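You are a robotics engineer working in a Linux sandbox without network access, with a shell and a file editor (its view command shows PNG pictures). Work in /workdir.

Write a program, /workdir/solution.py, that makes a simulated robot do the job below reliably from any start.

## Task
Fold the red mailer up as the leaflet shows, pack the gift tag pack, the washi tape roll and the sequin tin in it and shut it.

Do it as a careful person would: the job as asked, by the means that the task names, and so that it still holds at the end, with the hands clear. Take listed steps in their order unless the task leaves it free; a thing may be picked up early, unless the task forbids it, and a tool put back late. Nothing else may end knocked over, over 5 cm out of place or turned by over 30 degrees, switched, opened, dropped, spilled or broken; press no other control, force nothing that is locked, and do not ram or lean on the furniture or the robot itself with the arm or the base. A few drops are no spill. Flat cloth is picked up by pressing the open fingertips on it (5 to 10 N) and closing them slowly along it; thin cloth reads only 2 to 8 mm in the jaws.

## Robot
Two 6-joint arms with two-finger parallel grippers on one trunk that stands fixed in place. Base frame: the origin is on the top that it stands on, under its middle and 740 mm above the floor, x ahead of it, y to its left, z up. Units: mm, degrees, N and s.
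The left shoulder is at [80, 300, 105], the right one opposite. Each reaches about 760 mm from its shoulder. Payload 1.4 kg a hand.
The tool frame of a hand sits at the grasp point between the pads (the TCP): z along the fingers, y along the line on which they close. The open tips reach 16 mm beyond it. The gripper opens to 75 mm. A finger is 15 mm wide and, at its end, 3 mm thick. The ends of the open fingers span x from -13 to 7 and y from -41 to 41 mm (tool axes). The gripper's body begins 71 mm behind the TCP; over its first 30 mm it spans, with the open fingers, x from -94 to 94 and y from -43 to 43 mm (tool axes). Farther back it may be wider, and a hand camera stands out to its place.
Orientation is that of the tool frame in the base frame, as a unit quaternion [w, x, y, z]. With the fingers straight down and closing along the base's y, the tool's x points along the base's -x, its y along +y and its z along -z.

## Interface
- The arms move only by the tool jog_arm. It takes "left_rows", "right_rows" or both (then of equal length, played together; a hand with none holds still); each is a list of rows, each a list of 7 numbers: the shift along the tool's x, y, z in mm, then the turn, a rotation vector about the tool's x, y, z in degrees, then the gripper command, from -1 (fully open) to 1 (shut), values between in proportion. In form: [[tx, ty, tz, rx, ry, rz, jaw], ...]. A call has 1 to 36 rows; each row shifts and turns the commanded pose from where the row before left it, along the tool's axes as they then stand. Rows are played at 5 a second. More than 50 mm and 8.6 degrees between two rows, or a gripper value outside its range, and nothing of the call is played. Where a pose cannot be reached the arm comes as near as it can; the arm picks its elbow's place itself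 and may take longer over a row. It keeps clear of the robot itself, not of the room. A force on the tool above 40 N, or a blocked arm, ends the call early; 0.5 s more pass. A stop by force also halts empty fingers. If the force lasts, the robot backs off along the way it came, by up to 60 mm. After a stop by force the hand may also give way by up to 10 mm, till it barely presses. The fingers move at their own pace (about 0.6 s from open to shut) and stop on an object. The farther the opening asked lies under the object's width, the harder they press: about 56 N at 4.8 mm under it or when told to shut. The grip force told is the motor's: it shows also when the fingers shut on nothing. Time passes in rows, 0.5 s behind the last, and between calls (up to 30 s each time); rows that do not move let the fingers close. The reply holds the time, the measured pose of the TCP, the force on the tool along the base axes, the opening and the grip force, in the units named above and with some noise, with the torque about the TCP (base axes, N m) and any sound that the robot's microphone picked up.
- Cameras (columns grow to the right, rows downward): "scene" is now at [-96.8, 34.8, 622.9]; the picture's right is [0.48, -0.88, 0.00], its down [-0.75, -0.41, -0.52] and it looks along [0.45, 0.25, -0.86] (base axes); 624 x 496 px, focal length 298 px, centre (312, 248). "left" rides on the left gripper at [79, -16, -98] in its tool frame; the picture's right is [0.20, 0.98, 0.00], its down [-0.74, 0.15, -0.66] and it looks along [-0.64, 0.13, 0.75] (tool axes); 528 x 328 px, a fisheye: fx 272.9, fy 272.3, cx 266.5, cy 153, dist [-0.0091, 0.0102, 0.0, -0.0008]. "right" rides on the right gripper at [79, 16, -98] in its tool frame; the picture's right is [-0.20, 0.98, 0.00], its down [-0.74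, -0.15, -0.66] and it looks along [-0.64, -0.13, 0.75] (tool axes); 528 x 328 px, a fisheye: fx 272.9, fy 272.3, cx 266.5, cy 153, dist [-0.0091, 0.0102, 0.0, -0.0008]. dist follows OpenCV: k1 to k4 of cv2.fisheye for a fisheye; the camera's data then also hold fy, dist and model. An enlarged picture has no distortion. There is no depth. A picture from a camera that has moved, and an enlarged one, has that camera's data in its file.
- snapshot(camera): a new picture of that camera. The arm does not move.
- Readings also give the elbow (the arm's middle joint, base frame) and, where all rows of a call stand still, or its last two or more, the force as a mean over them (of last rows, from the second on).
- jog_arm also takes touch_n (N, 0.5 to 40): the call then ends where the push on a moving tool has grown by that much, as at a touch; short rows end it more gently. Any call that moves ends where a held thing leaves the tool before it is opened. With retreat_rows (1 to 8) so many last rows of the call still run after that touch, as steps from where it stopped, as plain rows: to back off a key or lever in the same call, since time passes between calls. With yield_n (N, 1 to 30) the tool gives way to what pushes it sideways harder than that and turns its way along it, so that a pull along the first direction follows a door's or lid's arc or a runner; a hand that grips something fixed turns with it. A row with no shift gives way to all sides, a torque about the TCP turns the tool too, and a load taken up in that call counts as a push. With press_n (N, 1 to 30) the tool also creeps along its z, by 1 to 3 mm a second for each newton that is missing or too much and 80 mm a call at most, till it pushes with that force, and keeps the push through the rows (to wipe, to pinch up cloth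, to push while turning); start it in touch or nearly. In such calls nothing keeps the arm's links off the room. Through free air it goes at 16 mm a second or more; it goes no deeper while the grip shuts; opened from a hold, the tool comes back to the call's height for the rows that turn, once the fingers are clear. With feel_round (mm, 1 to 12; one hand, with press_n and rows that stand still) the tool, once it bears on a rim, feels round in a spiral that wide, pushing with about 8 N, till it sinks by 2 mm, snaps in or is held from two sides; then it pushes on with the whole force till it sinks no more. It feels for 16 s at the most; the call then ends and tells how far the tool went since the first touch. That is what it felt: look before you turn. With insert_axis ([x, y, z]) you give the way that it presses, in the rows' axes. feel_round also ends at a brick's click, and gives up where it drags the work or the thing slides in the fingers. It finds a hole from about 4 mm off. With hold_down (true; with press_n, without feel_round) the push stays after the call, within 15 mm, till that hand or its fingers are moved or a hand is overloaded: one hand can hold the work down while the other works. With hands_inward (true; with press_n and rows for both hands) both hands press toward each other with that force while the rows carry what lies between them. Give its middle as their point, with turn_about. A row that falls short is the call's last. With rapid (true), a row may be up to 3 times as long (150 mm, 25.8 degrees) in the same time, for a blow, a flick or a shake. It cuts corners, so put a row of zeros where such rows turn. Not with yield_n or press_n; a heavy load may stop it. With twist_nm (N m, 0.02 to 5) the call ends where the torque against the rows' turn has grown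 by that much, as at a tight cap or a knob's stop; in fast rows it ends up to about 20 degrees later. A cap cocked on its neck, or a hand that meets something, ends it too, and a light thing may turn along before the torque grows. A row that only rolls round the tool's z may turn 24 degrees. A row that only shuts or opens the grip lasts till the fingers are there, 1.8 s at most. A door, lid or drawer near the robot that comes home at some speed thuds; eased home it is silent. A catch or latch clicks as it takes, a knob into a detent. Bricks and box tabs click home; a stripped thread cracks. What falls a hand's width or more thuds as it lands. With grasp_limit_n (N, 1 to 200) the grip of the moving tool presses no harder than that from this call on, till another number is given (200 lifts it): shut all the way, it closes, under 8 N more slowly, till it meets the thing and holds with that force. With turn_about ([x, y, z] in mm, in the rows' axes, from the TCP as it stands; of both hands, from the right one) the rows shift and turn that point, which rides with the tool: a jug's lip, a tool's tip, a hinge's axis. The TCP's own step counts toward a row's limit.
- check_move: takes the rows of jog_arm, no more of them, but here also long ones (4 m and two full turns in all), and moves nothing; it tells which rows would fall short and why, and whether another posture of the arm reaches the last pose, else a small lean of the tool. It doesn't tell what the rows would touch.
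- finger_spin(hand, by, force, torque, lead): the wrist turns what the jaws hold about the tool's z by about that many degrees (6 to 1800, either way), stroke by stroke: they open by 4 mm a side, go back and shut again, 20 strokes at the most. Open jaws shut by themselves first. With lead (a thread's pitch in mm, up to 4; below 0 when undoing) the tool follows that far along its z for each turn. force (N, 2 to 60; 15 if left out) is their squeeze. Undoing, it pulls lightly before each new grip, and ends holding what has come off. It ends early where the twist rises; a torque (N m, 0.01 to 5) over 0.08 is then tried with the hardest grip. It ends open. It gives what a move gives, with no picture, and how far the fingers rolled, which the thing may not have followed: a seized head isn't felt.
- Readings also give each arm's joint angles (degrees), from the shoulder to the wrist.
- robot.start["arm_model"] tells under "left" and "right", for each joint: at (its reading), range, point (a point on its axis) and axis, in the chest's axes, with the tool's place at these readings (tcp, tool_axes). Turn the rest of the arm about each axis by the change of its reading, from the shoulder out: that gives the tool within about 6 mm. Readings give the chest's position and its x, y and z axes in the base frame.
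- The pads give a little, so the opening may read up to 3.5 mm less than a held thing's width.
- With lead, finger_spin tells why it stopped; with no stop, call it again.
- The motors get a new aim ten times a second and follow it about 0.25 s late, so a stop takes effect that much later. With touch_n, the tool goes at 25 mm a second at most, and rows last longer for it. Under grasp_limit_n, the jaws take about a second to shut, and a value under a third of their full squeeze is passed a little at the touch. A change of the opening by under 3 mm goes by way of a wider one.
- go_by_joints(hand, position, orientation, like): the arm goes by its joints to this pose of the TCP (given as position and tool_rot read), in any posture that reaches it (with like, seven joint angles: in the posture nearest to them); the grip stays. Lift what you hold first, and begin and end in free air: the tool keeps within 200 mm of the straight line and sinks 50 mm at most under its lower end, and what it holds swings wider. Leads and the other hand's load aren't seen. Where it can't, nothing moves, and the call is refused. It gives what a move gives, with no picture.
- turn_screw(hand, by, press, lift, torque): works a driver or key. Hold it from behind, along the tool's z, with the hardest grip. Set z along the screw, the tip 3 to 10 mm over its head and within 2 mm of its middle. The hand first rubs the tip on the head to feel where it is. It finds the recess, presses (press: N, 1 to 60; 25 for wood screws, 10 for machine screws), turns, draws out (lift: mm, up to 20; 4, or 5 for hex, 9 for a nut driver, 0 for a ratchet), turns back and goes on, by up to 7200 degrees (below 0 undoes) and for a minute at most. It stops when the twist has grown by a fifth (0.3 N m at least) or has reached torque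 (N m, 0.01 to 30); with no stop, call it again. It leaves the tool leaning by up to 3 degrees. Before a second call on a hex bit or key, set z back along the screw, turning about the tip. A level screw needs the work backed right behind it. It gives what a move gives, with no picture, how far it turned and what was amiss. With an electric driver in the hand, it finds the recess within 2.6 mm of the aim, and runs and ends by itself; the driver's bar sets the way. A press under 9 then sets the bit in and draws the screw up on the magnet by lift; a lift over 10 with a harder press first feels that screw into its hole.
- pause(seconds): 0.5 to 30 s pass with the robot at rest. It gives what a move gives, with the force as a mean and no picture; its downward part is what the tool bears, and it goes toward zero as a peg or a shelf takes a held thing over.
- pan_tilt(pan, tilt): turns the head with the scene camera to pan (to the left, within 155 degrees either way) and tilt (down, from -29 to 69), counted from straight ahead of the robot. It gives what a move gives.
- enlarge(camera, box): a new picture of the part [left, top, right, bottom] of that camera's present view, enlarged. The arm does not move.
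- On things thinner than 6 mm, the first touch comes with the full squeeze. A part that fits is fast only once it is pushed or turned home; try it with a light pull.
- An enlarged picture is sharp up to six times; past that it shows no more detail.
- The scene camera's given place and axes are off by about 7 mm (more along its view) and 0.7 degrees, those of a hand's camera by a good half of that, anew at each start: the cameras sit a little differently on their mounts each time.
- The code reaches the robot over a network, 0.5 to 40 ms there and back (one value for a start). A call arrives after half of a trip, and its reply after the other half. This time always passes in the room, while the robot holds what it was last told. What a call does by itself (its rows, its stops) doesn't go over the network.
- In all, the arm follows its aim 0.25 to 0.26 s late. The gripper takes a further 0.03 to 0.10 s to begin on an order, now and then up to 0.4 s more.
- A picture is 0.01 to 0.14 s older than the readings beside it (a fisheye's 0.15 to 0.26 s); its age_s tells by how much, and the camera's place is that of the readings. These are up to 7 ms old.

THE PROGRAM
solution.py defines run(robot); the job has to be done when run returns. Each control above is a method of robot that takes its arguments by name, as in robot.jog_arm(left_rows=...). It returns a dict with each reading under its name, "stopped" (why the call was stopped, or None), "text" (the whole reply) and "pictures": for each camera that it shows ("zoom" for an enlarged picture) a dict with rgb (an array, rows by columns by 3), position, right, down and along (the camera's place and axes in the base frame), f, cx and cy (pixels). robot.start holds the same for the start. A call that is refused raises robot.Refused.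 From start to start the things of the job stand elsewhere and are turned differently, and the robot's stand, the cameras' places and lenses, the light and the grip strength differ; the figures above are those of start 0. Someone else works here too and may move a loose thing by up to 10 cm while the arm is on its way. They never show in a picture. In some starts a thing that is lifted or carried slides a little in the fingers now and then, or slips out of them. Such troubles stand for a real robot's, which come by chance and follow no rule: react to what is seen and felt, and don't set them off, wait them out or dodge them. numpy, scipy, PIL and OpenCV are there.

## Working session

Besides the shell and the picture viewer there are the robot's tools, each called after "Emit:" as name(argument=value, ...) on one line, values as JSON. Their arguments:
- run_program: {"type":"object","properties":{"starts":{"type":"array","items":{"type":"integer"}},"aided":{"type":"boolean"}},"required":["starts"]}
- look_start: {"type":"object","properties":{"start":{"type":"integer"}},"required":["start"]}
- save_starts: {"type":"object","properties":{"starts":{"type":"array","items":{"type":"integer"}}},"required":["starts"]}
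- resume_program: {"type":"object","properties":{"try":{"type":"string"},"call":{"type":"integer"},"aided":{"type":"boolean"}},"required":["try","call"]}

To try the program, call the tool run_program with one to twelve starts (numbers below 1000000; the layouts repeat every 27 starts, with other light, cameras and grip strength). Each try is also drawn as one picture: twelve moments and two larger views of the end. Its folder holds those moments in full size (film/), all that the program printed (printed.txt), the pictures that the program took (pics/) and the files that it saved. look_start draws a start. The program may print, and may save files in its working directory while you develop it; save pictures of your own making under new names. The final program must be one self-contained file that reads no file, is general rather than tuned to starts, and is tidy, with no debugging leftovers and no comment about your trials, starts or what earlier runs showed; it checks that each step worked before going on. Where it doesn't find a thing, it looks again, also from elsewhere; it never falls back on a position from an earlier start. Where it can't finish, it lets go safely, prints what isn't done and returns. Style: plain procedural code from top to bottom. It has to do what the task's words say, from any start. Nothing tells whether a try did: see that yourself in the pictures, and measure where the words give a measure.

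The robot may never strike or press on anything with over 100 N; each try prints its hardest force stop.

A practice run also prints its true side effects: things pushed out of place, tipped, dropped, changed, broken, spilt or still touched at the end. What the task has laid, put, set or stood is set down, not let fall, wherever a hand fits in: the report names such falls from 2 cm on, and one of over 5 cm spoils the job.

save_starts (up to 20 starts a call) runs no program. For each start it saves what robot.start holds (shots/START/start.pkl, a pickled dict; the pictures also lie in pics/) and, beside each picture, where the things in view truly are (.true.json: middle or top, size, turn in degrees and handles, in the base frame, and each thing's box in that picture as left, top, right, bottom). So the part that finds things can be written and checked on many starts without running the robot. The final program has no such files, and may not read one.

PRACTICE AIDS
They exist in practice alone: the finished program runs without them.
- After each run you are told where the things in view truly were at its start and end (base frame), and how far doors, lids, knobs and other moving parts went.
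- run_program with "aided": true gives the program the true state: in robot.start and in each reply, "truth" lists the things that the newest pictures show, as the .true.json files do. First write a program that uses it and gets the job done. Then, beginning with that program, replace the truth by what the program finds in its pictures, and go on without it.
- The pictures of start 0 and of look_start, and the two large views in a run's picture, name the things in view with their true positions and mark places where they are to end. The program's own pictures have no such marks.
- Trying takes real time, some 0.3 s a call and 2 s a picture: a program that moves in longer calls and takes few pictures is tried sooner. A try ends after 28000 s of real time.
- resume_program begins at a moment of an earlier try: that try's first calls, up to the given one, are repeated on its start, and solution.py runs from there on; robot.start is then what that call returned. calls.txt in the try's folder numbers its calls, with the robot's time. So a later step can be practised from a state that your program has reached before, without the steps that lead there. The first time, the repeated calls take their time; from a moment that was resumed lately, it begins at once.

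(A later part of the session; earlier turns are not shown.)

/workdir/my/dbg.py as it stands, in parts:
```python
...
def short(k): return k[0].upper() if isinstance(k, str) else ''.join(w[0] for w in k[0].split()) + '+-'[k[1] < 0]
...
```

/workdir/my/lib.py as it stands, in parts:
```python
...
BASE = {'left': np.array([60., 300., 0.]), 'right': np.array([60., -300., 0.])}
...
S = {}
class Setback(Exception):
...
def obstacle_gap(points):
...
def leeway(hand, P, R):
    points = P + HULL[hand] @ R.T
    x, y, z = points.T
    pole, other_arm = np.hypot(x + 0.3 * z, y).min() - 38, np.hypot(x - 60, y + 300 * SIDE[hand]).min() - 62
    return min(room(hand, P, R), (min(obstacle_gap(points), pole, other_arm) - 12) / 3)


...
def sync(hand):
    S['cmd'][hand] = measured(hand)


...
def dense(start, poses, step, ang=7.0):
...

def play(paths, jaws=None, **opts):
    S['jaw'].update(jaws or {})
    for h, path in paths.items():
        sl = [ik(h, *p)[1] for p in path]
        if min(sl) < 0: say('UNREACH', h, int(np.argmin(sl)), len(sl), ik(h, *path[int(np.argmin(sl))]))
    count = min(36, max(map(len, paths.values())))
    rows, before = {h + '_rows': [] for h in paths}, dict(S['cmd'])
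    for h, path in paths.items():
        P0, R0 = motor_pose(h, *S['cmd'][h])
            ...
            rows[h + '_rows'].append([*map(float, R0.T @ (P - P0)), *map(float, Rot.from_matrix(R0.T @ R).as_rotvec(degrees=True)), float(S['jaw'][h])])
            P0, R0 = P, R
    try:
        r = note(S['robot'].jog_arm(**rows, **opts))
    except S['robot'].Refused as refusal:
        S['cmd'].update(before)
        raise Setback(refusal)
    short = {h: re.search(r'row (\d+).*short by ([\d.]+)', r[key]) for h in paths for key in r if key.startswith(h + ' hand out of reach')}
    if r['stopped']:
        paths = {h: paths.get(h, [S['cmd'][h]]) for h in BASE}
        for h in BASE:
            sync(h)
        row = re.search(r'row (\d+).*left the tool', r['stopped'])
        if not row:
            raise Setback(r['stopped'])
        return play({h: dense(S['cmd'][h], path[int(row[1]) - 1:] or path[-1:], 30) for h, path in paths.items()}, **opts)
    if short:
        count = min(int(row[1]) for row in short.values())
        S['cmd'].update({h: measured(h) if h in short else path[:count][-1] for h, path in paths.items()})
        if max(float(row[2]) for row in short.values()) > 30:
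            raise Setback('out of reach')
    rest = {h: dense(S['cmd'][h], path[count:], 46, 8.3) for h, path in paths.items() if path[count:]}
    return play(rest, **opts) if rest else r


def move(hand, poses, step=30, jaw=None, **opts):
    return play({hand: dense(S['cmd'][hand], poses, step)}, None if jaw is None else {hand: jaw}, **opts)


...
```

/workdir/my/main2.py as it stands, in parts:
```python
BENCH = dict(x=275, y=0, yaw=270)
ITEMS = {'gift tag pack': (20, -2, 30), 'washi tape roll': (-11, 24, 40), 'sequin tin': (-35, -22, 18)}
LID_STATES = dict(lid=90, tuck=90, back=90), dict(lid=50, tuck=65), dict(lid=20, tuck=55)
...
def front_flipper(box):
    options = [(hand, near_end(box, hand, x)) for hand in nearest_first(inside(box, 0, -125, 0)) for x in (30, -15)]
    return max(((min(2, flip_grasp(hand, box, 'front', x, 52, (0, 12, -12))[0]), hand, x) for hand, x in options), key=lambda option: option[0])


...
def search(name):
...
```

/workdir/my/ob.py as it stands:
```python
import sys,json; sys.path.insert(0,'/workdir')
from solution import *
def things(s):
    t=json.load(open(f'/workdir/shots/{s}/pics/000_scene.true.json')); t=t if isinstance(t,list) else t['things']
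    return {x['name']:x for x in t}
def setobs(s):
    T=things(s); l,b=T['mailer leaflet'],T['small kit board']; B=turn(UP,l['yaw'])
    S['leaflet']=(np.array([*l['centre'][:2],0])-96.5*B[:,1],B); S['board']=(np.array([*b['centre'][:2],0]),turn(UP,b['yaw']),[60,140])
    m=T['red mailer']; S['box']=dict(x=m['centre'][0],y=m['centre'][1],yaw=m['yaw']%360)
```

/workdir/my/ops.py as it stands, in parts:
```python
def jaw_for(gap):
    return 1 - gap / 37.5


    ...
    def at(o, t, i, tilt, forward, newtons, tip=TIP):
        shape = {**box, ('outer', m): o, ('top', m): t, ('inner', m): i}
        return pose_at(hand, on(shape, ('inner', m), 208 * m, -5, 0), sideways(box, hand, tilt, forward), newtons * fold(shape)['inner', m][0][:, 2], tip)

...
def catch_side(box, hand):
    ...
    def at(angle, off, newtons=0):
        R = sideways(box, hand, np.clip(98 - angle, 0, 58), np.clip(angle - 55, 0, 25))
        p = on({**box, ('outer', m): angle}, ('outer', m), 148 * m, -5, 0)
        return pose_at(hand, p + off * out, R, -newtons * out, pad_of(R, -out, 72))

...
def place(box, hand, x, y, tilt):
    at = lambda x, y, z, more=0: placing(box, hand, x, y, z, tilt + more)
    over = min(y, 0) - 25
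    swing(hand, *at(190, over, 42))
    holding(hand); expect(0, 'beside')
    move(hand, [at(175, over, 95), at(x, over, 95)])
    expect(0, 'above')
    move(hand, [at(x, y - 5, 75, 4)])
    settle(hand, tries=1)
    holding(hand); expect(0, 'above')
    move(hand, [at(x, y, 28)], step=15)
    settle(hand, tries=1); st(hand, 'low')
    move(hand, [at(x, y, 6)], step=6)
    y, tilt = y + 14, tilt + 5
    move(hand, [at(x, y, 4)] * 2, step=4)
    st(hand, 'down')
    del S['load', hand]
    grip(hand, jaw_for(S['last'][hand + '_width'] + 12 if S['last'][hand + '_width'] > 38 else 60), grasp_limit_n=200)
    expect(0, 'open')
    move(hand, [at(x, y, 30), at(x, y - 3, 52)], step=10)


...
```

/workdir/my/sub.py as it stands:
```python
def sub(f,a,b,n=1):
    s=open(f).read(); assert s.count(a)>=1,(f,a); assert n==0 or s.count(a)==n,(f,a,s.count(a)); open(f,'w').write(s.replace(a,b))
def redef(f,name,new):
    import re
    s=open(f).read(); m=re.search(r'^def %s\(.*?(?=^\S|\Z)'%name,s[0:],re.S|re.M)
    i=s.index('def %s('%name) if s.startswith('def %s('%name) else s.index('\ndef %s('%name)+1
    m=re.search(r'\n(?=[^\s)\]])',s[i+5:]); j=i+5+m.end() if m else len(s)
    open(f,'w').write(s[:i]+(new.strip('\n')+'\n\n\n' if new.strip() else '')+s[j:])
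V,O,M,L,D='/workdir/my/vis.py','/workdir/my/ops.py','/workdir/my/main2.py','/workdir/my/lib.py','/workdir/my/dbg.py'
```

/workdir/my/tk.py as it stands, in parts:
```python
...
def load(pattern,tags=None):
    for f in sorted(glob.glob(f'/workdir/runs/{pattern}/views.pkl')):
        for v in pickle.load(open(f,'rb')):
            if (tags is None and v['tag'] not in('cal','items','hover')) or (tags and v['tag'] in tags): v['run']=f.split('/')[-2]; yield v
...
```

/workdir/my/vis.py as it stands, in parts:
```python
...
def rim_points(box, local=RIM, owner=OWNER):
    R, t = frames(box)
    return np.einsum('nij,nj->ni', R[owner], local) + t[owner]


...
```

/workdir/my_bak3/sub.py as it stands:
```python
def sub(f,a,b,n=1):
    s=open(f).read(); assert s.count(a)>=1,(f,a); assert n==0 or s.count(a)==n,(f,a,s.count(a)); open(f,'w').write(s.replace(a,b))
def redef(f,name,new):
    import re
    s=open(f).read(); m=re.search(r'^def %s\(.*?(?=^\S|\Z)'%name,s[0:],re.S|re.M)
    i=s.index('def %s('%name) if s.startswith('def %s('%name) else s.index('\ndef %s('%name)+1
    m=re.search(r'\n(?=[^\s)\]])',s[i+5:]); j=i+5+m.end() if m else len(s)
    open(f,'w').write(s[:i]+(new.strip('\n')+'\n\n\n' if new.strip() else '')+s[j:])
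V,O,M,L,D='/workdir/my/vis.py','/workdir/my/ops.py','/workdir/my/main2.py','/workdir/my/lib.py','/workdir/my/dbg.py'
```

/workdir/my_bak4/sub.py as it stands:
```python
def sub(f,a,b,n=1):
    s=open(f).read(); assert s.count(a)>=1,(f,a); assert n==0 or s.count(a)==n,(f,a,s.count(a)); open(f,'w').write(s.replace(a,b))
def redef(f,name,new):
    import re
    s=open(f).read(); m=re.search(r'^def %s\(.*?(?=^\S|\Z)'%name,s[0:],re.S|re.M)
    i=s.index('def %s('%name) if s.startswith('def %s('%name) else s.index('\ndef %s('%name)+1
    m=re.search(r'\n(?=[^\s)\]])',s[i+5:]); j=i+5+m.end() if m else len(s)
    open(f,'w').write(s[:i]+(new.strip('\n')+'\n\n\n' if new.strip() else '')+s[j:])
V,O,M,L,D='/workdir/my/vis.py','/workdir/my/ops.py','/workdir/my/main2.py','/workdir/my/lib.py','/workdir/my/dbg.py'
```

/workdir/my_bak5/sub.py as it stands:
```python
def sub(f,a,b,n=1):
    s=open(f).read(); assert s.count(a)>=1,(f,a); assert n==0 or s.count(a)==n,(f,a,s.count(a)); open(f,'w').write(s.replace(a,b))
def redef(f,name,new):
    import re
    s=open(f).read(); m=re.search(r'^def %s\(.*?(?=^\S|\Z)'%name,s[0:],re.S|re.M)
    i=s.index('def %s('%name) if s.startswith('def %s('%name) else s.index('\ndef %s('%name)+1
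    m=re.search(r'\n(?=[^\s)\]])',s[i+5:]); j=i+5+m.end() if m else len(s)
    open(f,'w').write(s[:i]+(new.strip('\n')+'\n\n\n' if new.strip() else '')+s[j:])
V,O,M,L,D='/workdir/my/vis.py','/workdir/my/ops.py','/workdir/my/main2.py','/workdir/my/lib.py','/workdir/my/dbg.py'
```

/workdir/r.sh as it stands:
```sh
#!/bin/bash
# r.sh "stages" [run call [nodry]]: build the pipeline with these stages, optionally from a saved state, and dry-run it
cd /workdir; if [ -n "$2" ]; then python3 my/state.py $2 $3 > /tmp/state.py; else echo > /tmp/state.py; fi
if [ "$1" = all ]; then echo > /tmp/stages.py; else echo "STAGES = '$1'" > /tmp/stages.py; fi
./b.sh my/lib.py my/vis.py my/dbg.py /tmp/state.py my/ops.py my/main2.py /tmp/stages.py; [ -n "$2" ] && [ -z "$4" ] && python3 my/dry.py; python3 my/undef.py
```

```bash
cd /workdir; cat > /tmp/it.py <<'E'
import pickle,sys,numpy as np
np.set_printoptions(precision=0,suppress=True,linewidth=200)
for run in sys.argv[1:]:
    L=pickle.load(open(run+'/log.pkl','rb')); print('##',run)
    i0=next((i for i,e in enumerate(L) if 'packed' in e.get('tags',[])),None)
    if i0 is None: continue
    last={}
    for i in range(i0-1,len(L)):
        K=L[i]['known']; m=K['red mailer']; a=np.radians(m['yaw']); B=np.array([[np.cos(a),-np.sin(a)],[np.sin(a),np.cos(a)]])
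        out=[]
        for n in ('gift tag pack','washi tape roll','sequin tin'):
            c=tuple(K[n]['centre'])
            if n in last and last[n][0]==c: continue
            p=(np.array(c[:2])-m['centre'][:2])@B
            if n not in last or np.linalg.norm(p-last[n][1])>2.4: out.append(f'{n[:5]} {p}'); last[n]=c,p
            else: last[n]=c,last[n][1]
        if out: print(i,L[i].get('tags'),*out)
E
python3 /tmp/it.py runs/083_start{50,53,31,54,55,56,57}; grep -h "40 N" -B2 runs/079*/lines.txt runs/078*/lines.txt | cut -c1-120
```

```text
## runs/083_start50
354 ['L:pack'] gift  [-55.   5.] washi [ 9. 29.] sequi [ 35. -18.]
361 ['bent'] gift  [-54.   2.] sequi [ 37. -20.]
372 ['over', 'over'] washi [ 9. 26.]
373 ['4s', '4s'] sequi [ 35. -22.]
387 ['held', 'L:bend_tuck'] gift  [-55.  -1.]
419 ['lower'] sequi [ 37. -24.]
424 None washi [12. 26.] sequi [ 40. -24.]
501 ['behind', 'L:close_lid'] sequi [ 42. -22.]
534 None gift  [-54.   2.]
## runs/083_start53
347 ['L:pack'] gift  [-54.   2.] washi [12. 27.] sequi [ 34. -23.]
363 ['over', 'over'] sequi [ 33. -25.]
370 ['eased', 'eased'] sequi [ 34. -28.]
393 None gift  [-52.  -0.]
418 None washi [14. 26.]
421 ['enter'] gift  [-55.  -1.]
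435 None sequi [ 36. -27.]
## runs/083_start31
344 ['L:pack'] gift  [-54.   3.] washi [10. 29.] sequi [ 33. -24.]
350 ['bent'] gift  [-55.   0.] washi [10. 26.] sequi [ 33. -27.]
359 ['pushed', 'pushed'] sequi [ 34. -29.]
360 ['over', 'over'] gift  [-53.  -2.]
362 ['over', 'over'] washi [12. 24.]
367 ['eased', 'eased'] sequi [ 34. -32.]
374 None washi [12. 21.]
402 None gift  [-54.  -5.]
416 ['enter'] sequi [ 37. -31.]
## runs/083_start54
361 ['L:pack'] gift  [-54.  -7.] washi [ 9. 18.] sequi [ 37. -23.]
369 ['bent'] gift  [-54. -10.] sequi [ 37. -26.]
379 ['over', 'over'] washi [10. 15.]
384 ['eased', 'eased'] sequi [ 37. -30.]
431 None sequi [ 40. -30.]
## runs/083_start55
345 ['L:pack'] gift  [-57.  -2.] washi [ 8. 21.] sequi [ 34. -25.]
353 ['bent'] sequi [ 35. -28.]
362 ['over', 'over'] gift  [-56.  -5.] washi [10. 19.]
368 ['eased', 'eased'] sequi [ 35. -31.]
413 ['lower'] sequi [ 37. -32.]
418 ['enter'] gift  [-58.  -7.]
## runs/083_start56
343 ['L:pack'] gift  [-52.  -3.] washi [13. 29.] sequi [ 35. -23.]
350 ['bent'] sequi [ 34. -26.]
351 ['bent'] gift  [-52.  -6.] washi [13. 26.]
363 ['easing', 'easing'] sequi [ 34. -30.]
407 ['lower'] washi [15. 26.]
410 None sequi [ 36. -32.]
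435 None gift  [-52.  -9.] sequi [ 38. -30.]
## runs/083_start57
345 ['L:pack'] gift  [-53.  -2.] washi [13. 28.] sequi [ 35. -17.]
351 ['bent'] gift  [-52.  -6.] washi [14. 25.] sequi [ 36. -20.]
362 ['over', 'over'] sequi [ 35. -24.]
368 ['eased', 'eased'] gift  [-53.  -9.]
413 ['lower'] sequi [ 38. -24.]
415 ['enter'] washi [16. 24.]
comb l -109,-10,67 F -9,-7,30 w40 (277,-4,270) F89 B86 fe-108 be-101 o-91 t-95
comb l -107,-11,64 F -8,-8,31 w32 (277,-4,270) F89 B86 fe-107 be-101 o-91 t-95 i--3
STOP stopped in row 1 (left hand): the force on the tool passed its limit at 40 N (the readings are from after the stop)
SETBACK build_side stopped in row 1 (left hand): the force on the tool passed its limit at 40 N (the readings are from a
--
lower l 40,-25,100 F -0,0,15 w43 (245,-11,253) F89 B91 L37 T44 w+92 w-93
enter l 41,6,118 F 0,1,17 w43 (245,-10,252) F89 B91 L40 T44 w+92 w-93
STOP stopped in row 4 (left hand): the force on the tool passed its limit at 40 N (the readings are from after the stop)
SETBACK close_lid stopped in row 4 (left hand): the force on the tool passed its limit at 40 N (the readings are from af
--
over r -22,255,12 F -1,3,1 w0 (248,62,176) F35 B21
over r -23,266,3 F -1,19,13 w0 (248,64,176) F35 B20
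STOP stopped in row 4 (left hand): the force on the tool passed its limit at 40 N (the readings are from after the stop)
SETBACK bend_back stopped in row 4 (left hand): the force on the tool passed its limit at 40 N (the readings are from af
--
UNREACH right 0 3 (array([-40.9,  42. , 120.9,  89.8,  49.3, -72.5]), np.float64(-1.780827067296741))
UNREACH right 2 3 (array([-50.9,  46.5, 106.8, 102.1,  39.6, -76.4]), np.float64(-14.117414116625469))
STOP stopped in row 3 (right hand): the force on the tool passed its limit at 40 N (the readings are from after the stop
--
flip slack 4.951067949771556 [ 0.  0. -1.]
STOP None ['row 1 (row 1: joint 4 at its end (1 is at the shoulder); short by 28.0 mm and 4.0 degrees)']
STOP stopped in row 3 (right hand): the force on the tool passed its limit at 40 N (the readings are from after the stop
SETBACK flip stopped in row 3 (right hand): the force on the tool passed its limit at 40 N (the readings are from after 
UNREACH right 2 3 (array([-49.5,  35.2, 110. ,  99.8,  40.8, -71.5]), np.float64(-11.808019449630478))
UNREACH right 6 7 (array([-64.9,  59.3,  56.1, 133.5,  26.6, -78.8]), np.float64(-45.54685202354193))
STOP stopped in row 3 (right hand): the force on the tool passed its limit at 40 N (the readings are from after the stop
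--
LOOK raise_front (250,11,103)  mis162  | err
flip slack 7.178238507651756 [ 0.  0. -1.]
STOP stopped in row 1 (right hand): the force on the tool passed its limit at 40 N (the readings are from after the stop
SETBACK flip stopped in row 1 (right hand): the force on the tool passed its limit at 40 N (the readings are from after 
```

```bash
cd /workdir; for s in 083_start31 083_start54 083_start55 083_start56 083_start57 $(ls runs | grep "^08[012]"); do echo "## $s"; awk '/^behind r 4/{f=1} f' runs/$s/lines.txt | grep -E "^(enter|shut|off|squared|pressed|behind)" | tail -n +4 | cut -c1-100 | head -9; done 2>/dev/null | head -150
```

```text
## 083_start31
enter l 38,-15,84 F -0,-1,1 w57 (266,-16,249) F84 B91 L78 T97 w+92 w-94
enter l 37,-14,76 F -1,-0,0 w72 (266,-16,249) F84 B91 L84 T94 w+92 w-94
shut l 38,-16,66 F 2,1,13 w72 (265,-15,249) F84 B91 L91 T88 w+92 w-94
off l 39,-54,95 F -0,1,-2 w72 (265,-15,249) F84 B91 L91 T88 w+92 w-94
squared l 35,-66,43 F -2,-6,-1 w0 (265,-15,249) F84 B91 L91 T88 w+92 w-94
pressed l 29,-47,63 F 1,-1,13 w0 (265,-15,249) F84 B91 L91 T88 w+92 w-94
## 083_start54
enter l 42,-13,87 F -1,-0,2 w57 (271,-10,249) F84 B91 L76 T97 w+90 w-94
enter l 41,-13,79 F -1,-2,2 w72 (271,-10,249) F84 B91 L82 T94 w+90 w-94
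shut l 41,-14,67 F 0,1,11 w72 (270,-10,249) F84 B91 L91 T88 w+90 w-94
off l 44,-55,98 F -2,-1,-2 w72 (270,-10,249) F84 B91 L91 T88 w+90 w-94
squared l 39,-67,46 F -2,-6,-0 w0 (271,-10,249) F84 B91 L91 T88 w+90 w-94
pressed l 34,-42,64 F 1,-2,15 w0 (271,-10,248) F84 B91 L91 T88 w+90 w-94
## 083_start55
enter l 37,-12,82 F -2,-3,1 w57 (268,-9,249) F84 B91 L80 T96 w+93 w-92
enter l 37,-9,76 F -1,-1,2 w72 (267,-9,248) F84 B91 L84 T94 w+93 w-91
shut l 37,-9,66 F 1,0,12 w72 (266,-8,248) F84 B91 L91 T88 w+93 w-91
off l 41,-51,92 F -0,0,-1 w72 (266,-8,248) F84 B91 L91 T88 w+93 w-91
squared l 34,-67,44 F -2,-7,-1 w0 (267,-9,248) F84 B91 L91 T88 w+93 w-91
pressed l 31,-43,64 F 1,-1,14 w0 (266,-9,247) F84 B91 L91 T88 w+93 w-91
## 083_start56
enter l 40,-13,84 F -1,-1,1 w57 (269,-14,250) F84 B91 L78 T96 w+93 w-94
enter l 40,-10,77 F -1,-1,2 w72 (268,-13,250) F84 B91 L84 T94 w+93 w-94
shut l 39,-11,67 F 2,1,13 w72 (268,-13,250) F84 B91 L91 T88 w+93 w-94
off l 39,-51,91 F 0,0,-1 w72 (268,-12,250) F84 B91 L91 T88 w+93 w-94
squared l 33,-67,43 F -3,-6,-1 w0 (268,-13,249) F84 B91 L91 T89 w+93 w-94
pressed l 33,-43,64 F -0,-1,14 w0 (268,-12,248) F84 B91 L91 T88 w+93 w-94
## 083_start57
enter l 41,-8,81 F -2,-2,0 w57 (269,-10,251) F88 B91 L80 T98 w+93 w-94
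enter l 40,-7,74 F -1,-0,2 w72 (269,-10,251) F88 B91 L85 T94 w+93 w-94
shut l 39,-8,66 F 2,0,12 w72 (268,-10,250) F88 B91 L91 T89 w+93 w-94
off l 40,-50,92 F 1,0,-2 w72 (268,-10,250) F88 B91 L91 T89 w+93 w-94
squared l 39,-64,44 F -2,-7,-1 w0 (270,-10,250) F88 B91 L91 T89 w+93 w-94
pressed l 33,-44,64 F 1,-1,11 w0 (270,-10,250) F88 B91 L91 T88 w+93 w-94
## 080_start1
## 081_start29
enter l 38,-18,85 F -1,-1,2 w57 (270,-13,250) F84 B91 L78 T97 w+91 w-94
enter l 37,-16,77 F -1,-1,1 w72 (269,-13,250) F84 B91 L84 T94 w+91 w-94
shut l 37,-18,67 F 1,-0,12 w72 (268,-13,250) F84 B91 L91 T88 w+91 w-94
off l 37,-57,96 F -1,-0,-1 w72 (268,-13,250) F84 B91 L91 T88 w+91 w-94
squared l 35,-67,44 F -2,-7,-1 w0 (270,-14,249) F84 B91 L91 T88 w+91 w-94
pressed l 30,-46,64 F 1,-2,14 w0 (270,-14,249) F84 B91 L91 T88 w+91 w-94
## 081_start30
enter l 39,-12,79 F -1,-2,2 w57 (272,-11,250) F85 B91 L82 T96 w+92 w-93
enter l 38,-6,71 F -1,-1,1 w72 (266,-9,248) F85 B91 L88 T91 w+92 w-93
shut l 39,-6,67 F 1,1,14 w72 (266,-9,248) F85 B91 L91 T88 w+92 w-93
off l 40,-47,89 F -1,-1,-1 w72 (266,-9,248) F85 B91 L91 T88 w+92 w-93
squared l 35,-67,46 F -2,-6,-1 w0 (269,-11,249) F85 B91 L91 T88 w+92 w-93
pressed l 31,-47,65 F 1,-2,13 w0 (269,-12,249) F85 B91 L91 T88 w+92 w-93
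## 081_start31
enter l 37,-12,83 F 0,-0,3 w57 (265,-12,248) F84 B91 L78 T97 w+92 w-94
enter l 36,-9,76 F -1,-1,2 w72 (265,-12,248) F84 B91 L83 T94 w+92 w-93
shut l 36,-9,73 F 1,-1,14 w72 (265,-12,248) F84 B91 L84 T94 w+92 w-92
off l 38,-51,93 F -0,1,0 w72 (265,-12,247) F84 B91 L84 T94 w+92 w-93
squared l 34,-67,46 F -2,-7,-0 w0 (265,-12,247) F84 B91 L83 T94 w+92 w-93
pressed l 36,-40,75 F 0,-3,11 w0 (264,-12,246) F84 B91 L84 T94 w+92 w-93
behind r 46,68,34 F -1,3,-1 w0 (246,-4,239) F84 B91 L84 T94 w+92 w-93
squared l 37,-67,43 F -2,-7,-0 w0 (246,-5,238) F84 B91 L83 T94 w+92 w-93
pressed l 33,-60,74 F 1,-5,16 w0 (258,-15,233) F84 B89 L86 T92 w+92 w-93
## 081_start32
enter l 40,-14,80 F -1,-2,3 w57 (272,-12,250) F86 B91 L81 T96 w+94 w-94
enter l 39,-10,76 F -0,-1,3 w72 (272,-12,250) F86 B91 L84 T94 w+94 w-92
shut l 40,-10,73 F 1,-1,15 w72 (272,-12,250) F86 B91 L84 T94 w+94 w-92
off l 38,-53,90 F -0,-0,-1 w72 (271,-12,250) F86 B91 L84 T94 w+94 w-93
squared l 38,-65,44 F -1,-8,-1 w0 (271,-12,249) F86 B91 L83 T95 w+94 w-93
pressed l 37,-39,75 F -1,-3,12 w0 (271,-12,248) F86 B91 L84 T94 w+94 w-93
behind r 46,67,38 F -1,3,-0 w0 (256,-7,243) F85 B91 L84 T94 w+94 w-93
squared l 38,-65,43 F -2,-6,-0 w0 (256,-7,242) F85 B91 L83 T94 w+94 w-93
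pressed l 40,-42,64 F 1,-2,13 w0 (258,-7,239) F85 B91 L91 T88 w+94 w-92
## 081_start33
enter l 40,-11,80 F -1,-1,0 w57 (267,-11,249) F87 B91 L82 T96 w+92 w-93
enter l 39,-8,75 F -1,-0,2 w72 (267,-11,248) F87 B91 L86 T93 w+92 w-93
shut l 38,-9,68 F 0,1,14 w72 (267,-11,248) F87 B91 L91 T88 w+92 w-93
off l 38,-51,91 F -1,-0,-1 w72 (267,-11,248) F87 B91 L91 T88 w+92 w-93
squared l 39,-65,43 F -3,-8,-1 w0 (268,-11,247) F87 B91 L91 T89 w+92 w-93
pressed l 31,-41,66 F 1,-1,14 w0 (268,-11,247) F87 B91 L91 T88 w+92 w-93
## 081_start36
enter l 37,-12,80 F -1,-1,1 w57 (267,-14,249) F89 B91 L82 T97 w+94 w-93
enter l 36,-8,73 F -1,-1,1 w72 (264,-13,248) F89 B91 L87 T92 w+94 w-93
shut l 36,-9,67 F 1,0,14 w72 (264,-13,248) F89 B91 L91 T89 w+94 w-93
off l 37,-50,90 F 1,1,-2 w72 (264,-13,248) F89 B91 L91 T89 w+94 w-93
squared l 38,-64,45 F -2,-6,-1 w0 (266,-13,247) F89 B91 L91 T89 w+94 w-93
pressed l 34,-46,65 F 1,-1,13 w0 (266,-13,247) F89 B91 L91 T88 w+94 w-93
## 081_start37
enter l 38,-10,80 F 1,-1,2 w57 (269,-15,249) F88 B91 L81 T97 w+91 w-94
enter l 36,-7,73 F -1,-2,1 w72 (269,-15,249) F87 B91 L87 T92 w+91 w-94
shut l 36,-7,66 F 1,1,14 w72 (269,-14,249) F87 B91 L91 T88 w+91 w-94
off l 38,-51,91 F 2,1,-0 w72 (269,-14,249) F87 B91 L91 T89 w+91 w-94
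squared l 38,-64,44 F -1,-7,-0 w0 (269,-15,249) F87 B91 L91 T89 w+91 w-94
pressed l 34,-43,64 F 1,-2,12 w0 (269,-15,249) F87 B91 L91 T88 w+91 w-94
## 081_start40
enter l 40,-9,84 F -1,-1,2 w57 (268,-9,250) F85 B91 L77 T97 w+92 w-92
enter l 40,-9,77 F -0,0,1 w72 (268,-9,250) F84 B91 L83 T94 w+92 w-92
shut l 40,-9,66 F 2,1,11 w72 (265,-7,249) F84 B91 L91 T88 w+92 w-92
off l 42,-48,96 F -1,-1,-2 w72 (265,-7,249) F84 B91 L91 T88 w+92 w-92
squared l 34,-66,45 F -2,-6,-0 w0 (270,-9,250) F84 B91 L91 T88 w+92 w-92
pressed l 33,-48,63 F 1,-1,13 w0 (270,-9,250) F84 B91 L91 T88 w+92 w-92
## 081_start41
enter l 41,-13,87 F -1,-1,2 w57 (267,-12,249) F84 B91 L76 T97 w+93 w-92
enter l 41,-12,79 F -1,-0,2 w72 (267,-12,249) F84 B91 L82 T95 w+93 w-92
shut l 41,-14,67 F 1,2,11 w72 (264,-10,248) F84 B91 L91 T88 w+93 w-92
off l 42,-50,97 F -1,0,-1 w72 (264,-10,248) F84 B91 L91 T88 w+93 w-92
squared l 35,-66,46 F -1,-7,0 w0 (266,-11,247) F84 B91 L91 T88 w+93 w-92
pressed l 30,-47,64 F 2,-0,12 w0 (266,-11,247) F84 B91 L91 T88 w+93 w-92
## 081_start42
enter l 40,-9,85 F -0,-0,1 w57 (265,-11,249) F89 B91 L78 T99 w+92 w-93
enter l 39,-7,78 F -0,-1,1 w72 (263,-11,249) F88 B91 L83 T96 w+92 w-93
shut l 39,-8,68 F 2,1,12 w72 (261,-10,248) F88 B91 L91 T89 w+92 w-93
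off l 42,-47,97 F 1,1,-1 w72 (261,-10,248) F88 B91 L91 T89 w+92 w-93
squared l 38,-66,47 F -1,-4,-1 w0 (266,-13,250) F88 B91 L91 T89 w+92 w-93
pressed l 28,-48,65 F 1,-2,14 w0 (266,-13,250) F88 B91 L91 T88 w+92 w-93
## 081_start44
enter l 41,-13,82 F -1,-1,2 w57 (268,-11,249) F86 B91 L80 T96 w+92 w-93
enter l 40,-10,74 F -1,-1,1 w72 (264,-10,248) F86 B91 L86 T92 w+92 w-93
shut l 40,-11,67 F 1,1,13 w72 (264,-10,248) F86 B91 L91 T88 w+92 w-93
off l 43,-51,95 F 1,1,-1 w72 (264,-10,248) F86 B91 L91 T88 w+92 w-93
squared l 36,-65,46 F -2,-6,-0 w0 (268,-12,247) F86 B91 L91 T88 w+92 w-93
pressed l 33,-46,65 F 2,-2,12 w0 (268,-12,247) F86 B91 L91 T88 w+92 w-93
## 081_start50
enter l 39,-12,79 F -0,-1,2 w58 (264,-12,249) F85 B91 L82 T95 w+92 w-95
enter l 38,-9,77 F -2,-1,4 w72 (264,-12,249) F85 B91 L84 T94 w+92 w-95
shut l 38,-10,75 F -1,-1,17 w72 (264,-12,249) F85 B91 L84 T94 w+92 w-95
off l 38,-55,91 F -0,1,-1 w72 (264,-12,249) F85 B91 L83 T94 w+92 w-95
squared l 36,-67,44 F -2,-6,0 w0 (266,-12,248) F85 B91 L83 T95 w+92 w-95
pressed l 32,-42,78 F -0,-3,14 w0 (266,-12,248) F85 B91 L84 T94 w+92 w-95
behind r 45,68,40 F -0,2,0 w0 (250,-6,242) F85 B91 L83 T94 w+92 w-95
squared l 36,-67,45 F -1,-6,-1 w0 (252,-7,241) F85 B91 L83 T95 w+92 w-95
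pressed l 32,-42,78 F 0,-3,12 w0 (252,-7,241) F84 B91 L84 T94 w+92 w-95
```

```bash
cd /workdir; cat > /tmp/it2.py <<'E'
import pickle,sys,numpy as np
np.set_printoptions(precision=1,suppress=True,linewidth=200)
for run in sys.argv[1:]:
    try: L=pickle.load(open(run+'/log.pkl','rb'))
    except: continue
    i0=next((i for i,e in enumerate(L) if 'shut' in e.get('tags',[])),None)
    if i0 is None: continue
    out=[]
    for n in ('gift tag pack','washi tape roll','sequin tin'):
        i=max(j for j in range(1,i0+1) if n in L[j]['known'] and L[j]['known'][n] != L[j-1]['known'].get(n))
        K=L[i]['known']; m=K['red mailer']; a=np.radians(m['yaw']); B=np.array([[np.cos(a),-np.sin(a)],[np.sin(a),np.cos(a)]])
        p=(np.array(K[n]['centre'][:2])-m['centre'][:2])@B
        out.append(f'{n[:4]} {p} @{i-i0}')
        if 'pack' in n:
            d=np.radians((K[n]['yaw']-m['yaw'])%180-90)
            out.append('rot %.0f edge %.1f'%(np.degrees(d),max(abs(p[0])+25/np.cos(d)+np.tan(d)*(y-p[1]) for y in (-34,22))))
    K=L[i0]['known']; K0=L[i0-2]['known']
    print(run[5:],'L',K['red mailer lid']['now'],'B',K['red mailer back wall']['now'],'w-',K0['red mailer left lid wing']['now'],K['red mailer left lid wing']['now'],'end %.1f'%(85.5-54*np.sin(np.radians(K0['red mailer left lid wing']['now']-90))),*out)
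E
python3 /tmp/it2.py runs/08[0-3]* runs/079*
```

```text
081_start29 L 91.1 B 91.2 w- 94.0 94.0 end 81.7 gift [-53.8 -10. ] @0 rot -1 edge 79.2 wash [11.8 20.3] @0 sequ [ 40. -28.] @0
081_start30 L 91.0 B 91.2 w- 93.2 93.2 end 82.5 gift [-54.   -7.8] @-1 rot -3 edge 80.4 wash [13.1 23.6] @-1 sequ [ 38. -30.] @-1
081_start31 L 84.0 B 91.2 w- 93.8 92.5 end 81.9 gift [-55.3  -2.8] @-2 rot -5 edge 83.1 wash [10.8 23.1] @-1 sequ [ 35.5 -34.9] @-2
081_start32 L 84.2 B 91.2 w- 93.5 92.2 end 82.2 gift [-54.3  -2.7] @-3 rot -7 edge 83.4 wash [12.3 24.7] @-3 sequ [ 35.  -28.8] @-3
081_start33 L 91.1 B 91.2 w- 92.8 92.8 end 82.9 gift [-54.6 -11.3] @-2 rot 0 edge 79.6 wash [13.7 25.6] @-2 sequ [ 37.  -26.5] @-2
081_start36 L 91.0 B 91.2 w- 92.8 92.8 end 82.9 gift [-53.8 -11. ] @-1 rot -4 edge 80.5 wash [13.5 22.7] @-1 sequ [ 39.1 -32.7] @-1
081_start37 L 91.0 B 91.2 w- 93.6 93.6 end 82.1 gift [-52.8  -2. ] @-2 rot -2 edge 78.9 wash [12.7 28.4] @-2 sequ [ 37.6 -19.8] @-3
081_start40 L 91.0 B 91.2 w- 92.2 92.2 end 83.4 gift [-56.8  -8.9] @0 rot -2 edge 82.7 wash [12.2 23.3] @0 sequ [ 35.6 -32. ] @0
081_start41 L 91.0 B 91.2 w- 91.9 91.9 end 83.7 gift [-51.4  -8.9] @0 rot -5 edge 78.7 wash [14.8 27.5] @0 sequ [ 36.7 -24. ] @0
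081_start42 L 91.0 B 91.2 w- 93.2 93.2 end 82.5 gift [-53.8  -5.6] @0 rot -6 edge 82.0 wash [13.3 20.5] @0 sequ [ 39.1 -32.7] @0
081_start44 L 91.0 B 91.2 w- 92.6 92.6 end 83.1 gift [-54.4 -12.3] @-1 rot -3 edge 80.5 wash [13.7 19.5] @-1 sequ [ 36.9 -27.2] @-1
081_start50 L 83.7 B 91.1 w- 94.8 94.8 end 81.0 gift [-54.3 -17.6] @-2 rot -4 edge 80.5 wash [13.2 24.3] @-2 sequ [ 35.2 -30.4] @-3
083_start31 L 91.0 B 91.2 w- 93.9 93.9 end 81.8 gift [-54.2  -4.6] @0 rot -4 edge 81.3 wash [13.9 21.8] @0 sequ [ 37.4 -31.3] @0
083_start50 L 84.0 B 91.1 w- 94.5 92.4 end 81.3 gift [-56.1  -1. ] @-3 rot -5 edge 84.1 wash [11.9 25.7] @-1 sequ [ 41.5 -23.6] @0
083_start53 L 84.0 B 91.2 w- 93.5 92.1 end 82.2 gift [-55.7   0. ] @-1 rot -5 edge 83.8 wash [13.9 27.8] @-1 sequ [ 36.  -26.9] @-1
083_start54 L 91.0 B 91.2 w- 94.0 94.0 end 81.7 gift [-54.2 -12.2] @-3 rot 0 edge 79.2 wash [11.4 15.1] @0 sequ [ 40.3 -29.5] @0
083_start55 L 91.0 B 91.2 w- 91.8 91.1 end 83.8 gift [-56.6  -6.7] @0 rot -4 edge 83.6 wash [10.5 19.3] @0 sequ [ 37.4 -31.3] @0
083_start56 L 91.1 B 91.2 w- 93.7 93.7 end 82.0 gift [-51.7  -7.1] @0 rot -3 edge 78.1 wash [15.1 25.7] @0 sequ [ 36.6 -30.3] @0
083_start57 L 91.0 B 91.2 w- 93.5 93.5 end 82.2 gift [-53.8 -10. ] @0 rot -2 edge 79.7 wash [15.8 23.8] @0 sequ [ 39.5 -25.5] @-1
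079_start27 L 91.1 B 91.2 w- 92.5 92.5 end 83.1 gift [-50.7 -13. ] @-1 rot -3 edge 76.8 wash [16.2 13.7] @0 sequ [ 38.7 -31.2] @0
079_start28 L 91.0 B 91.2 w- 93.1 93.1 end 82.6 gift [-53.6  -7.8] @0 rot -2 edge 79.5 wash [13.2 25. ] @-2 sequ [ 38.8 -30.6] @-1
079_start38 L 91.0 B 91.2 w- 93.2 92.5 end 82.5 gift [-55.6  -8.5] @-3 rot -4 edge 82.5 wash [12.  21.7] @-1 sequ [ 32.8 -32.4] @-2
079_start46 L 91.0 B 91.2 w- 93.5 93.5 end 82.2 gift [-55.6  -7.3] @0 rot -4 edge 82.5 wash [11.9 25.7] @-1 sequ [ 35.4 -29.5] @0
079_start51 L 91.0 B 91.2 w- 93.5 93.4 end 82.2 gift [-54.2  -9.1] @-1 rot -2 edge 80.0 wash [12.3 24.7] @-1 sequ [ 37.3 -23.7] @-2
```

```bash
cd /workdir; for s in 31 50 53 54 55 56 57; do echo "## $s" $(grep -E "^(low|down|nudged) [lr] |^ITEM" runs/083_start$s/lines.txt | tail -10 | sed -E 's/ w[0-9]+ .*//; s/ITEM [a-z]+ [a-z]+( [a-z]+)?//; s/ [lr] / /' | tr '\n' '|'); done
```

```text
## 31 low -23,-3,26 F -2,-1,-1|down -22,4,8 F 0,-0,4|nudged -20,6,14 F 2,-0,0| [-48.1 4.2 11. ] 0|low 8,25,27 F 0,-0,1|down 11,30,10 F -0,-0,4| [11.5 29.2 11. ] 0|low 33,-20,26 F 0,-0,-0|down 33,-17,7 F 2,-1,5| [ 33.4 -24.4 11. ] 0|
## 50 low -22,0,28 F -1,-0,1|down -21,7,9 F -0,-0,5|nudged -21,5,14 F 1,-0,0| [-48. 6. 11.] 0|low 10,24,27 F -1,-1,0|down 13,32,15 F -1,-2,7| [10. 30. 11.] 0|low 32,-22,23 F -0,-0,0|down 35,-13,8 F -0,1,3| [ 35. -18. 11.] 0|
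## 53 low -21,-1,27 F -1,-1,-0|down -20,4,8 F -0,-2,6|nudged -20,6,15 F 2,0,-0| [-47. 5. 11.] 0|low 9,26,25 F -1,-0,0|down 12,31,9 F 1,-1,5| [12. 27. 11.] 0|low 34,-21,26 F -0,0,0|down 34,-19,7 F 1,-0,5| [ 34. -23. 11.] 0|
## 54 low -24,-2,25 F -1,-1,0|down -22,2,9 F 1,-2,7|nudged -20,5,15 F -1,-0,1| [-48. -5. 11.] 0|low 10,25,27 F -0,-1,1|down 12,31,13 F 0,-2,6| [10. 18. 11.] 0|low 34,-22,26 F -0,-2,0|down 36,-18,7 F 0,-2,8| [ 37. -23. 11.] 0|
## 55 low -23,-1,25 F -0,-0,0|down -19,3,13 F -0,-3,8|nudged -22,1,16 F 2,0,0| [-49. 0.1 11. ] 0|low 11,25,28 F 0,-0,1|down 11,26,11 F 1,-0,4| [ 8. 21. 11.] 0|low 32,-21,26 F -3,-1,-0|down 33,-20,7 F 2,-2,6| [ 34. -25. 11.] 0|
## 56 low -23,-2,23 F -1,0,-1|down -19,3,9 F 1,-2,8|nudged -19,5,14 F 2,-1,-1| [-47. -1. 11.] 0|low 10,25,27 F -0,0,0|down 14,38,10 F 2,-2,5| [14. 29. 11.] 0|low 35,-21,27 F 0,0,1|down 35,-20,7 F 1,-2,7| [ 35. -23. 11.] 0|
## 57 low -23,-1,25 F -1,-0,0|down -20,4,8 F 0,-2,6|nudged -19,7,14 F 1,1,0| [-47. -1. 11.] 0|low 11,25,26 F -1,-1,0|down 14,33,10 F -0,-2,4| [13. 28. 11.] 0|low 35,-20,26 F 1,0,0|down 39,-11,8 F 1,-1,3| [ 34.7 -16.6 11. ] 0|
```

```bash
cd /workdir; cp -r my my_bak6; cat > /tmp/e.py <<'E'
exec(open('/workdir/my/sub.py').read())
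sub(L,"def play(paths, jaws=None, **opts):","def play(paths, jaws=None, resumes=5, **opts):")
sub(L,"""    if r['stopped']:
        paths = {h: paths.get(h, [S['cmd'][h]]) for h in BASE}
        for h in BASE:
            sync(h)
        row = re.search(r'row (\\d+).*left the tool', r['stopped'])
        if not row:
            raise Setback(r['stopped'])
        return play({h: dense(S['cmd'][h], path[int(row[1]) - 1:] or path[-1:], 30) for h, path in paths.items()}, **opts)
""","""    if r['stopped']:
        row = re.search(r'row (\\d+) \\((\\w+) hand', r['stopped'])
        harmless = row and ('left the tool' in r['stopped'] or row[2] not in paths)
        paths = {h: paths.get(h, [S['cmd'][h]]) for h in BASE}
        for h in BASE:
            sync(h)
        if not (harmless and resumes):
            raise Setback(r['stopped'])
        return play({h: dense(S['cmd'][h], path[int(row[1]) - 1:] or path[-1:], 30) for h, path in paths.items()}, None, resumes - 1, **opts)
""")
sub(L,"        if max(float(row[2]) for row in short.values()) > 30:","        if not resumes or max(float(row[2]) for row in short.values()) > 30:")
sub(L,"    return play(rest, **opts) if rest else r","    return play(rest, None, resumes - bool(short), **opts) if rest else r")
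sub(L,"np.hypot(x + 0.3 * z, y).min() - 38","np.hypot(x + 0.3 * z, y).min() - 75")
sub(O,"""    move(hand, [at(x, y, 6)], step=6)
    y, tilt = y + 14, tilt + 5
    move(hand, [at(x, y, 4)] * 2, step=4)
""","""    move(hand, [at(x, y, 15)], step=6)
    y, tilt = y + 15, tilt + 5
    move(hand, [at(x, y, 15), at(x, y, 5), at(x, y, 5)], step=4)
""")
sub(O,"jaw_for(S['last'][hand + '_width'] + 12 if","jaw_for(S['last'][hand + '_width'] + 11 if")
sub(M,"'washi tape roll': (-11, 24, 40), 'sequin tin': (-35, -22, 18)","'washi tape roll': (-19, 24, 40), 'sequin tin': (-34, -22, 18)")
sub(O,"np.clip(98 - angle, 0, 58), np.clip(angle - 55, 0, 25))","np.clip(98 - angle, 0, 58), 25)")
E
python3 /tmp/e.py; ./r.sh all; grep -h "STOP stopped" runs/08*/lines.txt | sed -E 's/row [0-9]+/row N/' | cut -c1-90 | sort | uniq -c
cat > /tmp/b.py <<'E'
import sys; sys.path.insert(0,'/workdir/my')
from ob import *
for s in (7,8,12):
    setobs(s); print('##',s,S['box'],S['leaflet'][0].round(),round(np.degrees(np.arctan2(S['leaflet'][1][1,0],S['leaflet'][1][0,0]))),S['board'][0],round(np.degrees(np.arctan2(S['board'][1][1,0],S['board'][1][0,0]))))
    for dy in (-50,-35,-20,0,20,35,50):
        yaw=S['box']['yaw']+dy; print('yaw',yaw)
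        out=[]
        for x in range(120,261,20):
            row=''
            for y in range(260,-161,-20):
                b=dict(x=x,y=y,yaw=yaw); g=obstacle_gap(rim_points(b))
                row+= '.' if g<8 else ('#' if front_flipper(b)[0]>=1.5 else '-')
            out.append(f'{x} {row}')
        print('\n'.join(o for o in out if '#' in o or '-' in o))
E
python3 /tmp/b.py
```

```text
      1 STOP stopped in row N (left hand): the force on the tool passed its limit at 40 N (the rea
     12 STOP stopped in row N (left hand): the held thing left the tool; the commanded pose is now
      6 STOP stopped in row N (right hand): the held thing left the tool; the commanded pose is no
## 7 {'x': 127.0, 'y': 131.0, 'yaw': 274.0} [478. 149.   0.] -99 [ 335. -295.    0.] 89
yaw 224.0
120 ------------..........
140 ------------..........
160 ------------..........
180 -------..#-#..........
200 -.....................
yaw 239.0
120 --------------........
140 --------------........
160 ------.......-........
yaw 254.0
120 ----------------......
140 -----------...........
160 -----.................
yaw 274.0
120 ------------------....
140 -----------...........
160 -----.................
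yaw 294.0
120 --------------........
140 --------------........
160 ----#------...........
180 ----..................
yaw 309.0
120 ---------------.......
140 ---------------.......
160 ----##---------.......
180 ---######------.......
200 --########............
220 -##...................
yaw 324.0
120 ----------------......
140 -----#----------......
160 ----###--------#......
180 ---##########-##......
200 -###############......
220 ##############........
240 ######................
## 8 {'x': 148.0, 'y': 90.0, 'yaw': 283.0} [475. 130.   0.] -105 [ 306. -280.    0.] -69
yaw 233.0
120 ------------..........
140 ---------.............
160 -----.................
180 -.....................
yaw 248.0
120 ------------..........
140 --------..............
160 ----..................
180 -.....................
yaw 263.0
120 ------------..........
140 --------..............
160 ----..................
180 -.....................
yaw 283.0
120 --------------........
140 ----------............
160 ------................
180 ---...................
yaw 303.0
120 ---------------.......
140 ---------------.......
160 ----##---------.......
180 ---######--...........
200 --######..............
220 --##..................
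240 -.....................
yaw 318.0
120 ----------------......
140 -----#---------.......
160 ----###--------.......
180 ---######---#--.......
200 -#############........
220 #########.............
240 #####.................
260 #.....................
yaw 333.0
120 -----------------.....
140 -----#------#--#-.....
160 ----###---###-##......
180 ---#############......
200 ###########...........
220 #######...............
240 ####..................
## 12 {'x': 140.0, 'y': -163.0, 'yaw': 330.0} [418.  59.   0.] -48 [ 465. -260.    0.] 32
yaw 280.0
120 ................-.....
yaw 295.0
120 ..................-...
yaw 310.0
120 .................-----
140 ...................---
160 ....................-.
yaw 330.0
120 ...................---
140 .....................-
yaw 350.0
120 ........-.....-----...
yaw 365.0
120 ...........####-----..
140 ............####----..
160 ...............#---...
180 ................#-....
yaw 380.0
120 ............######----
140 .............######---
160 ..............#######-
180 ...............####...
200 ................##....
```

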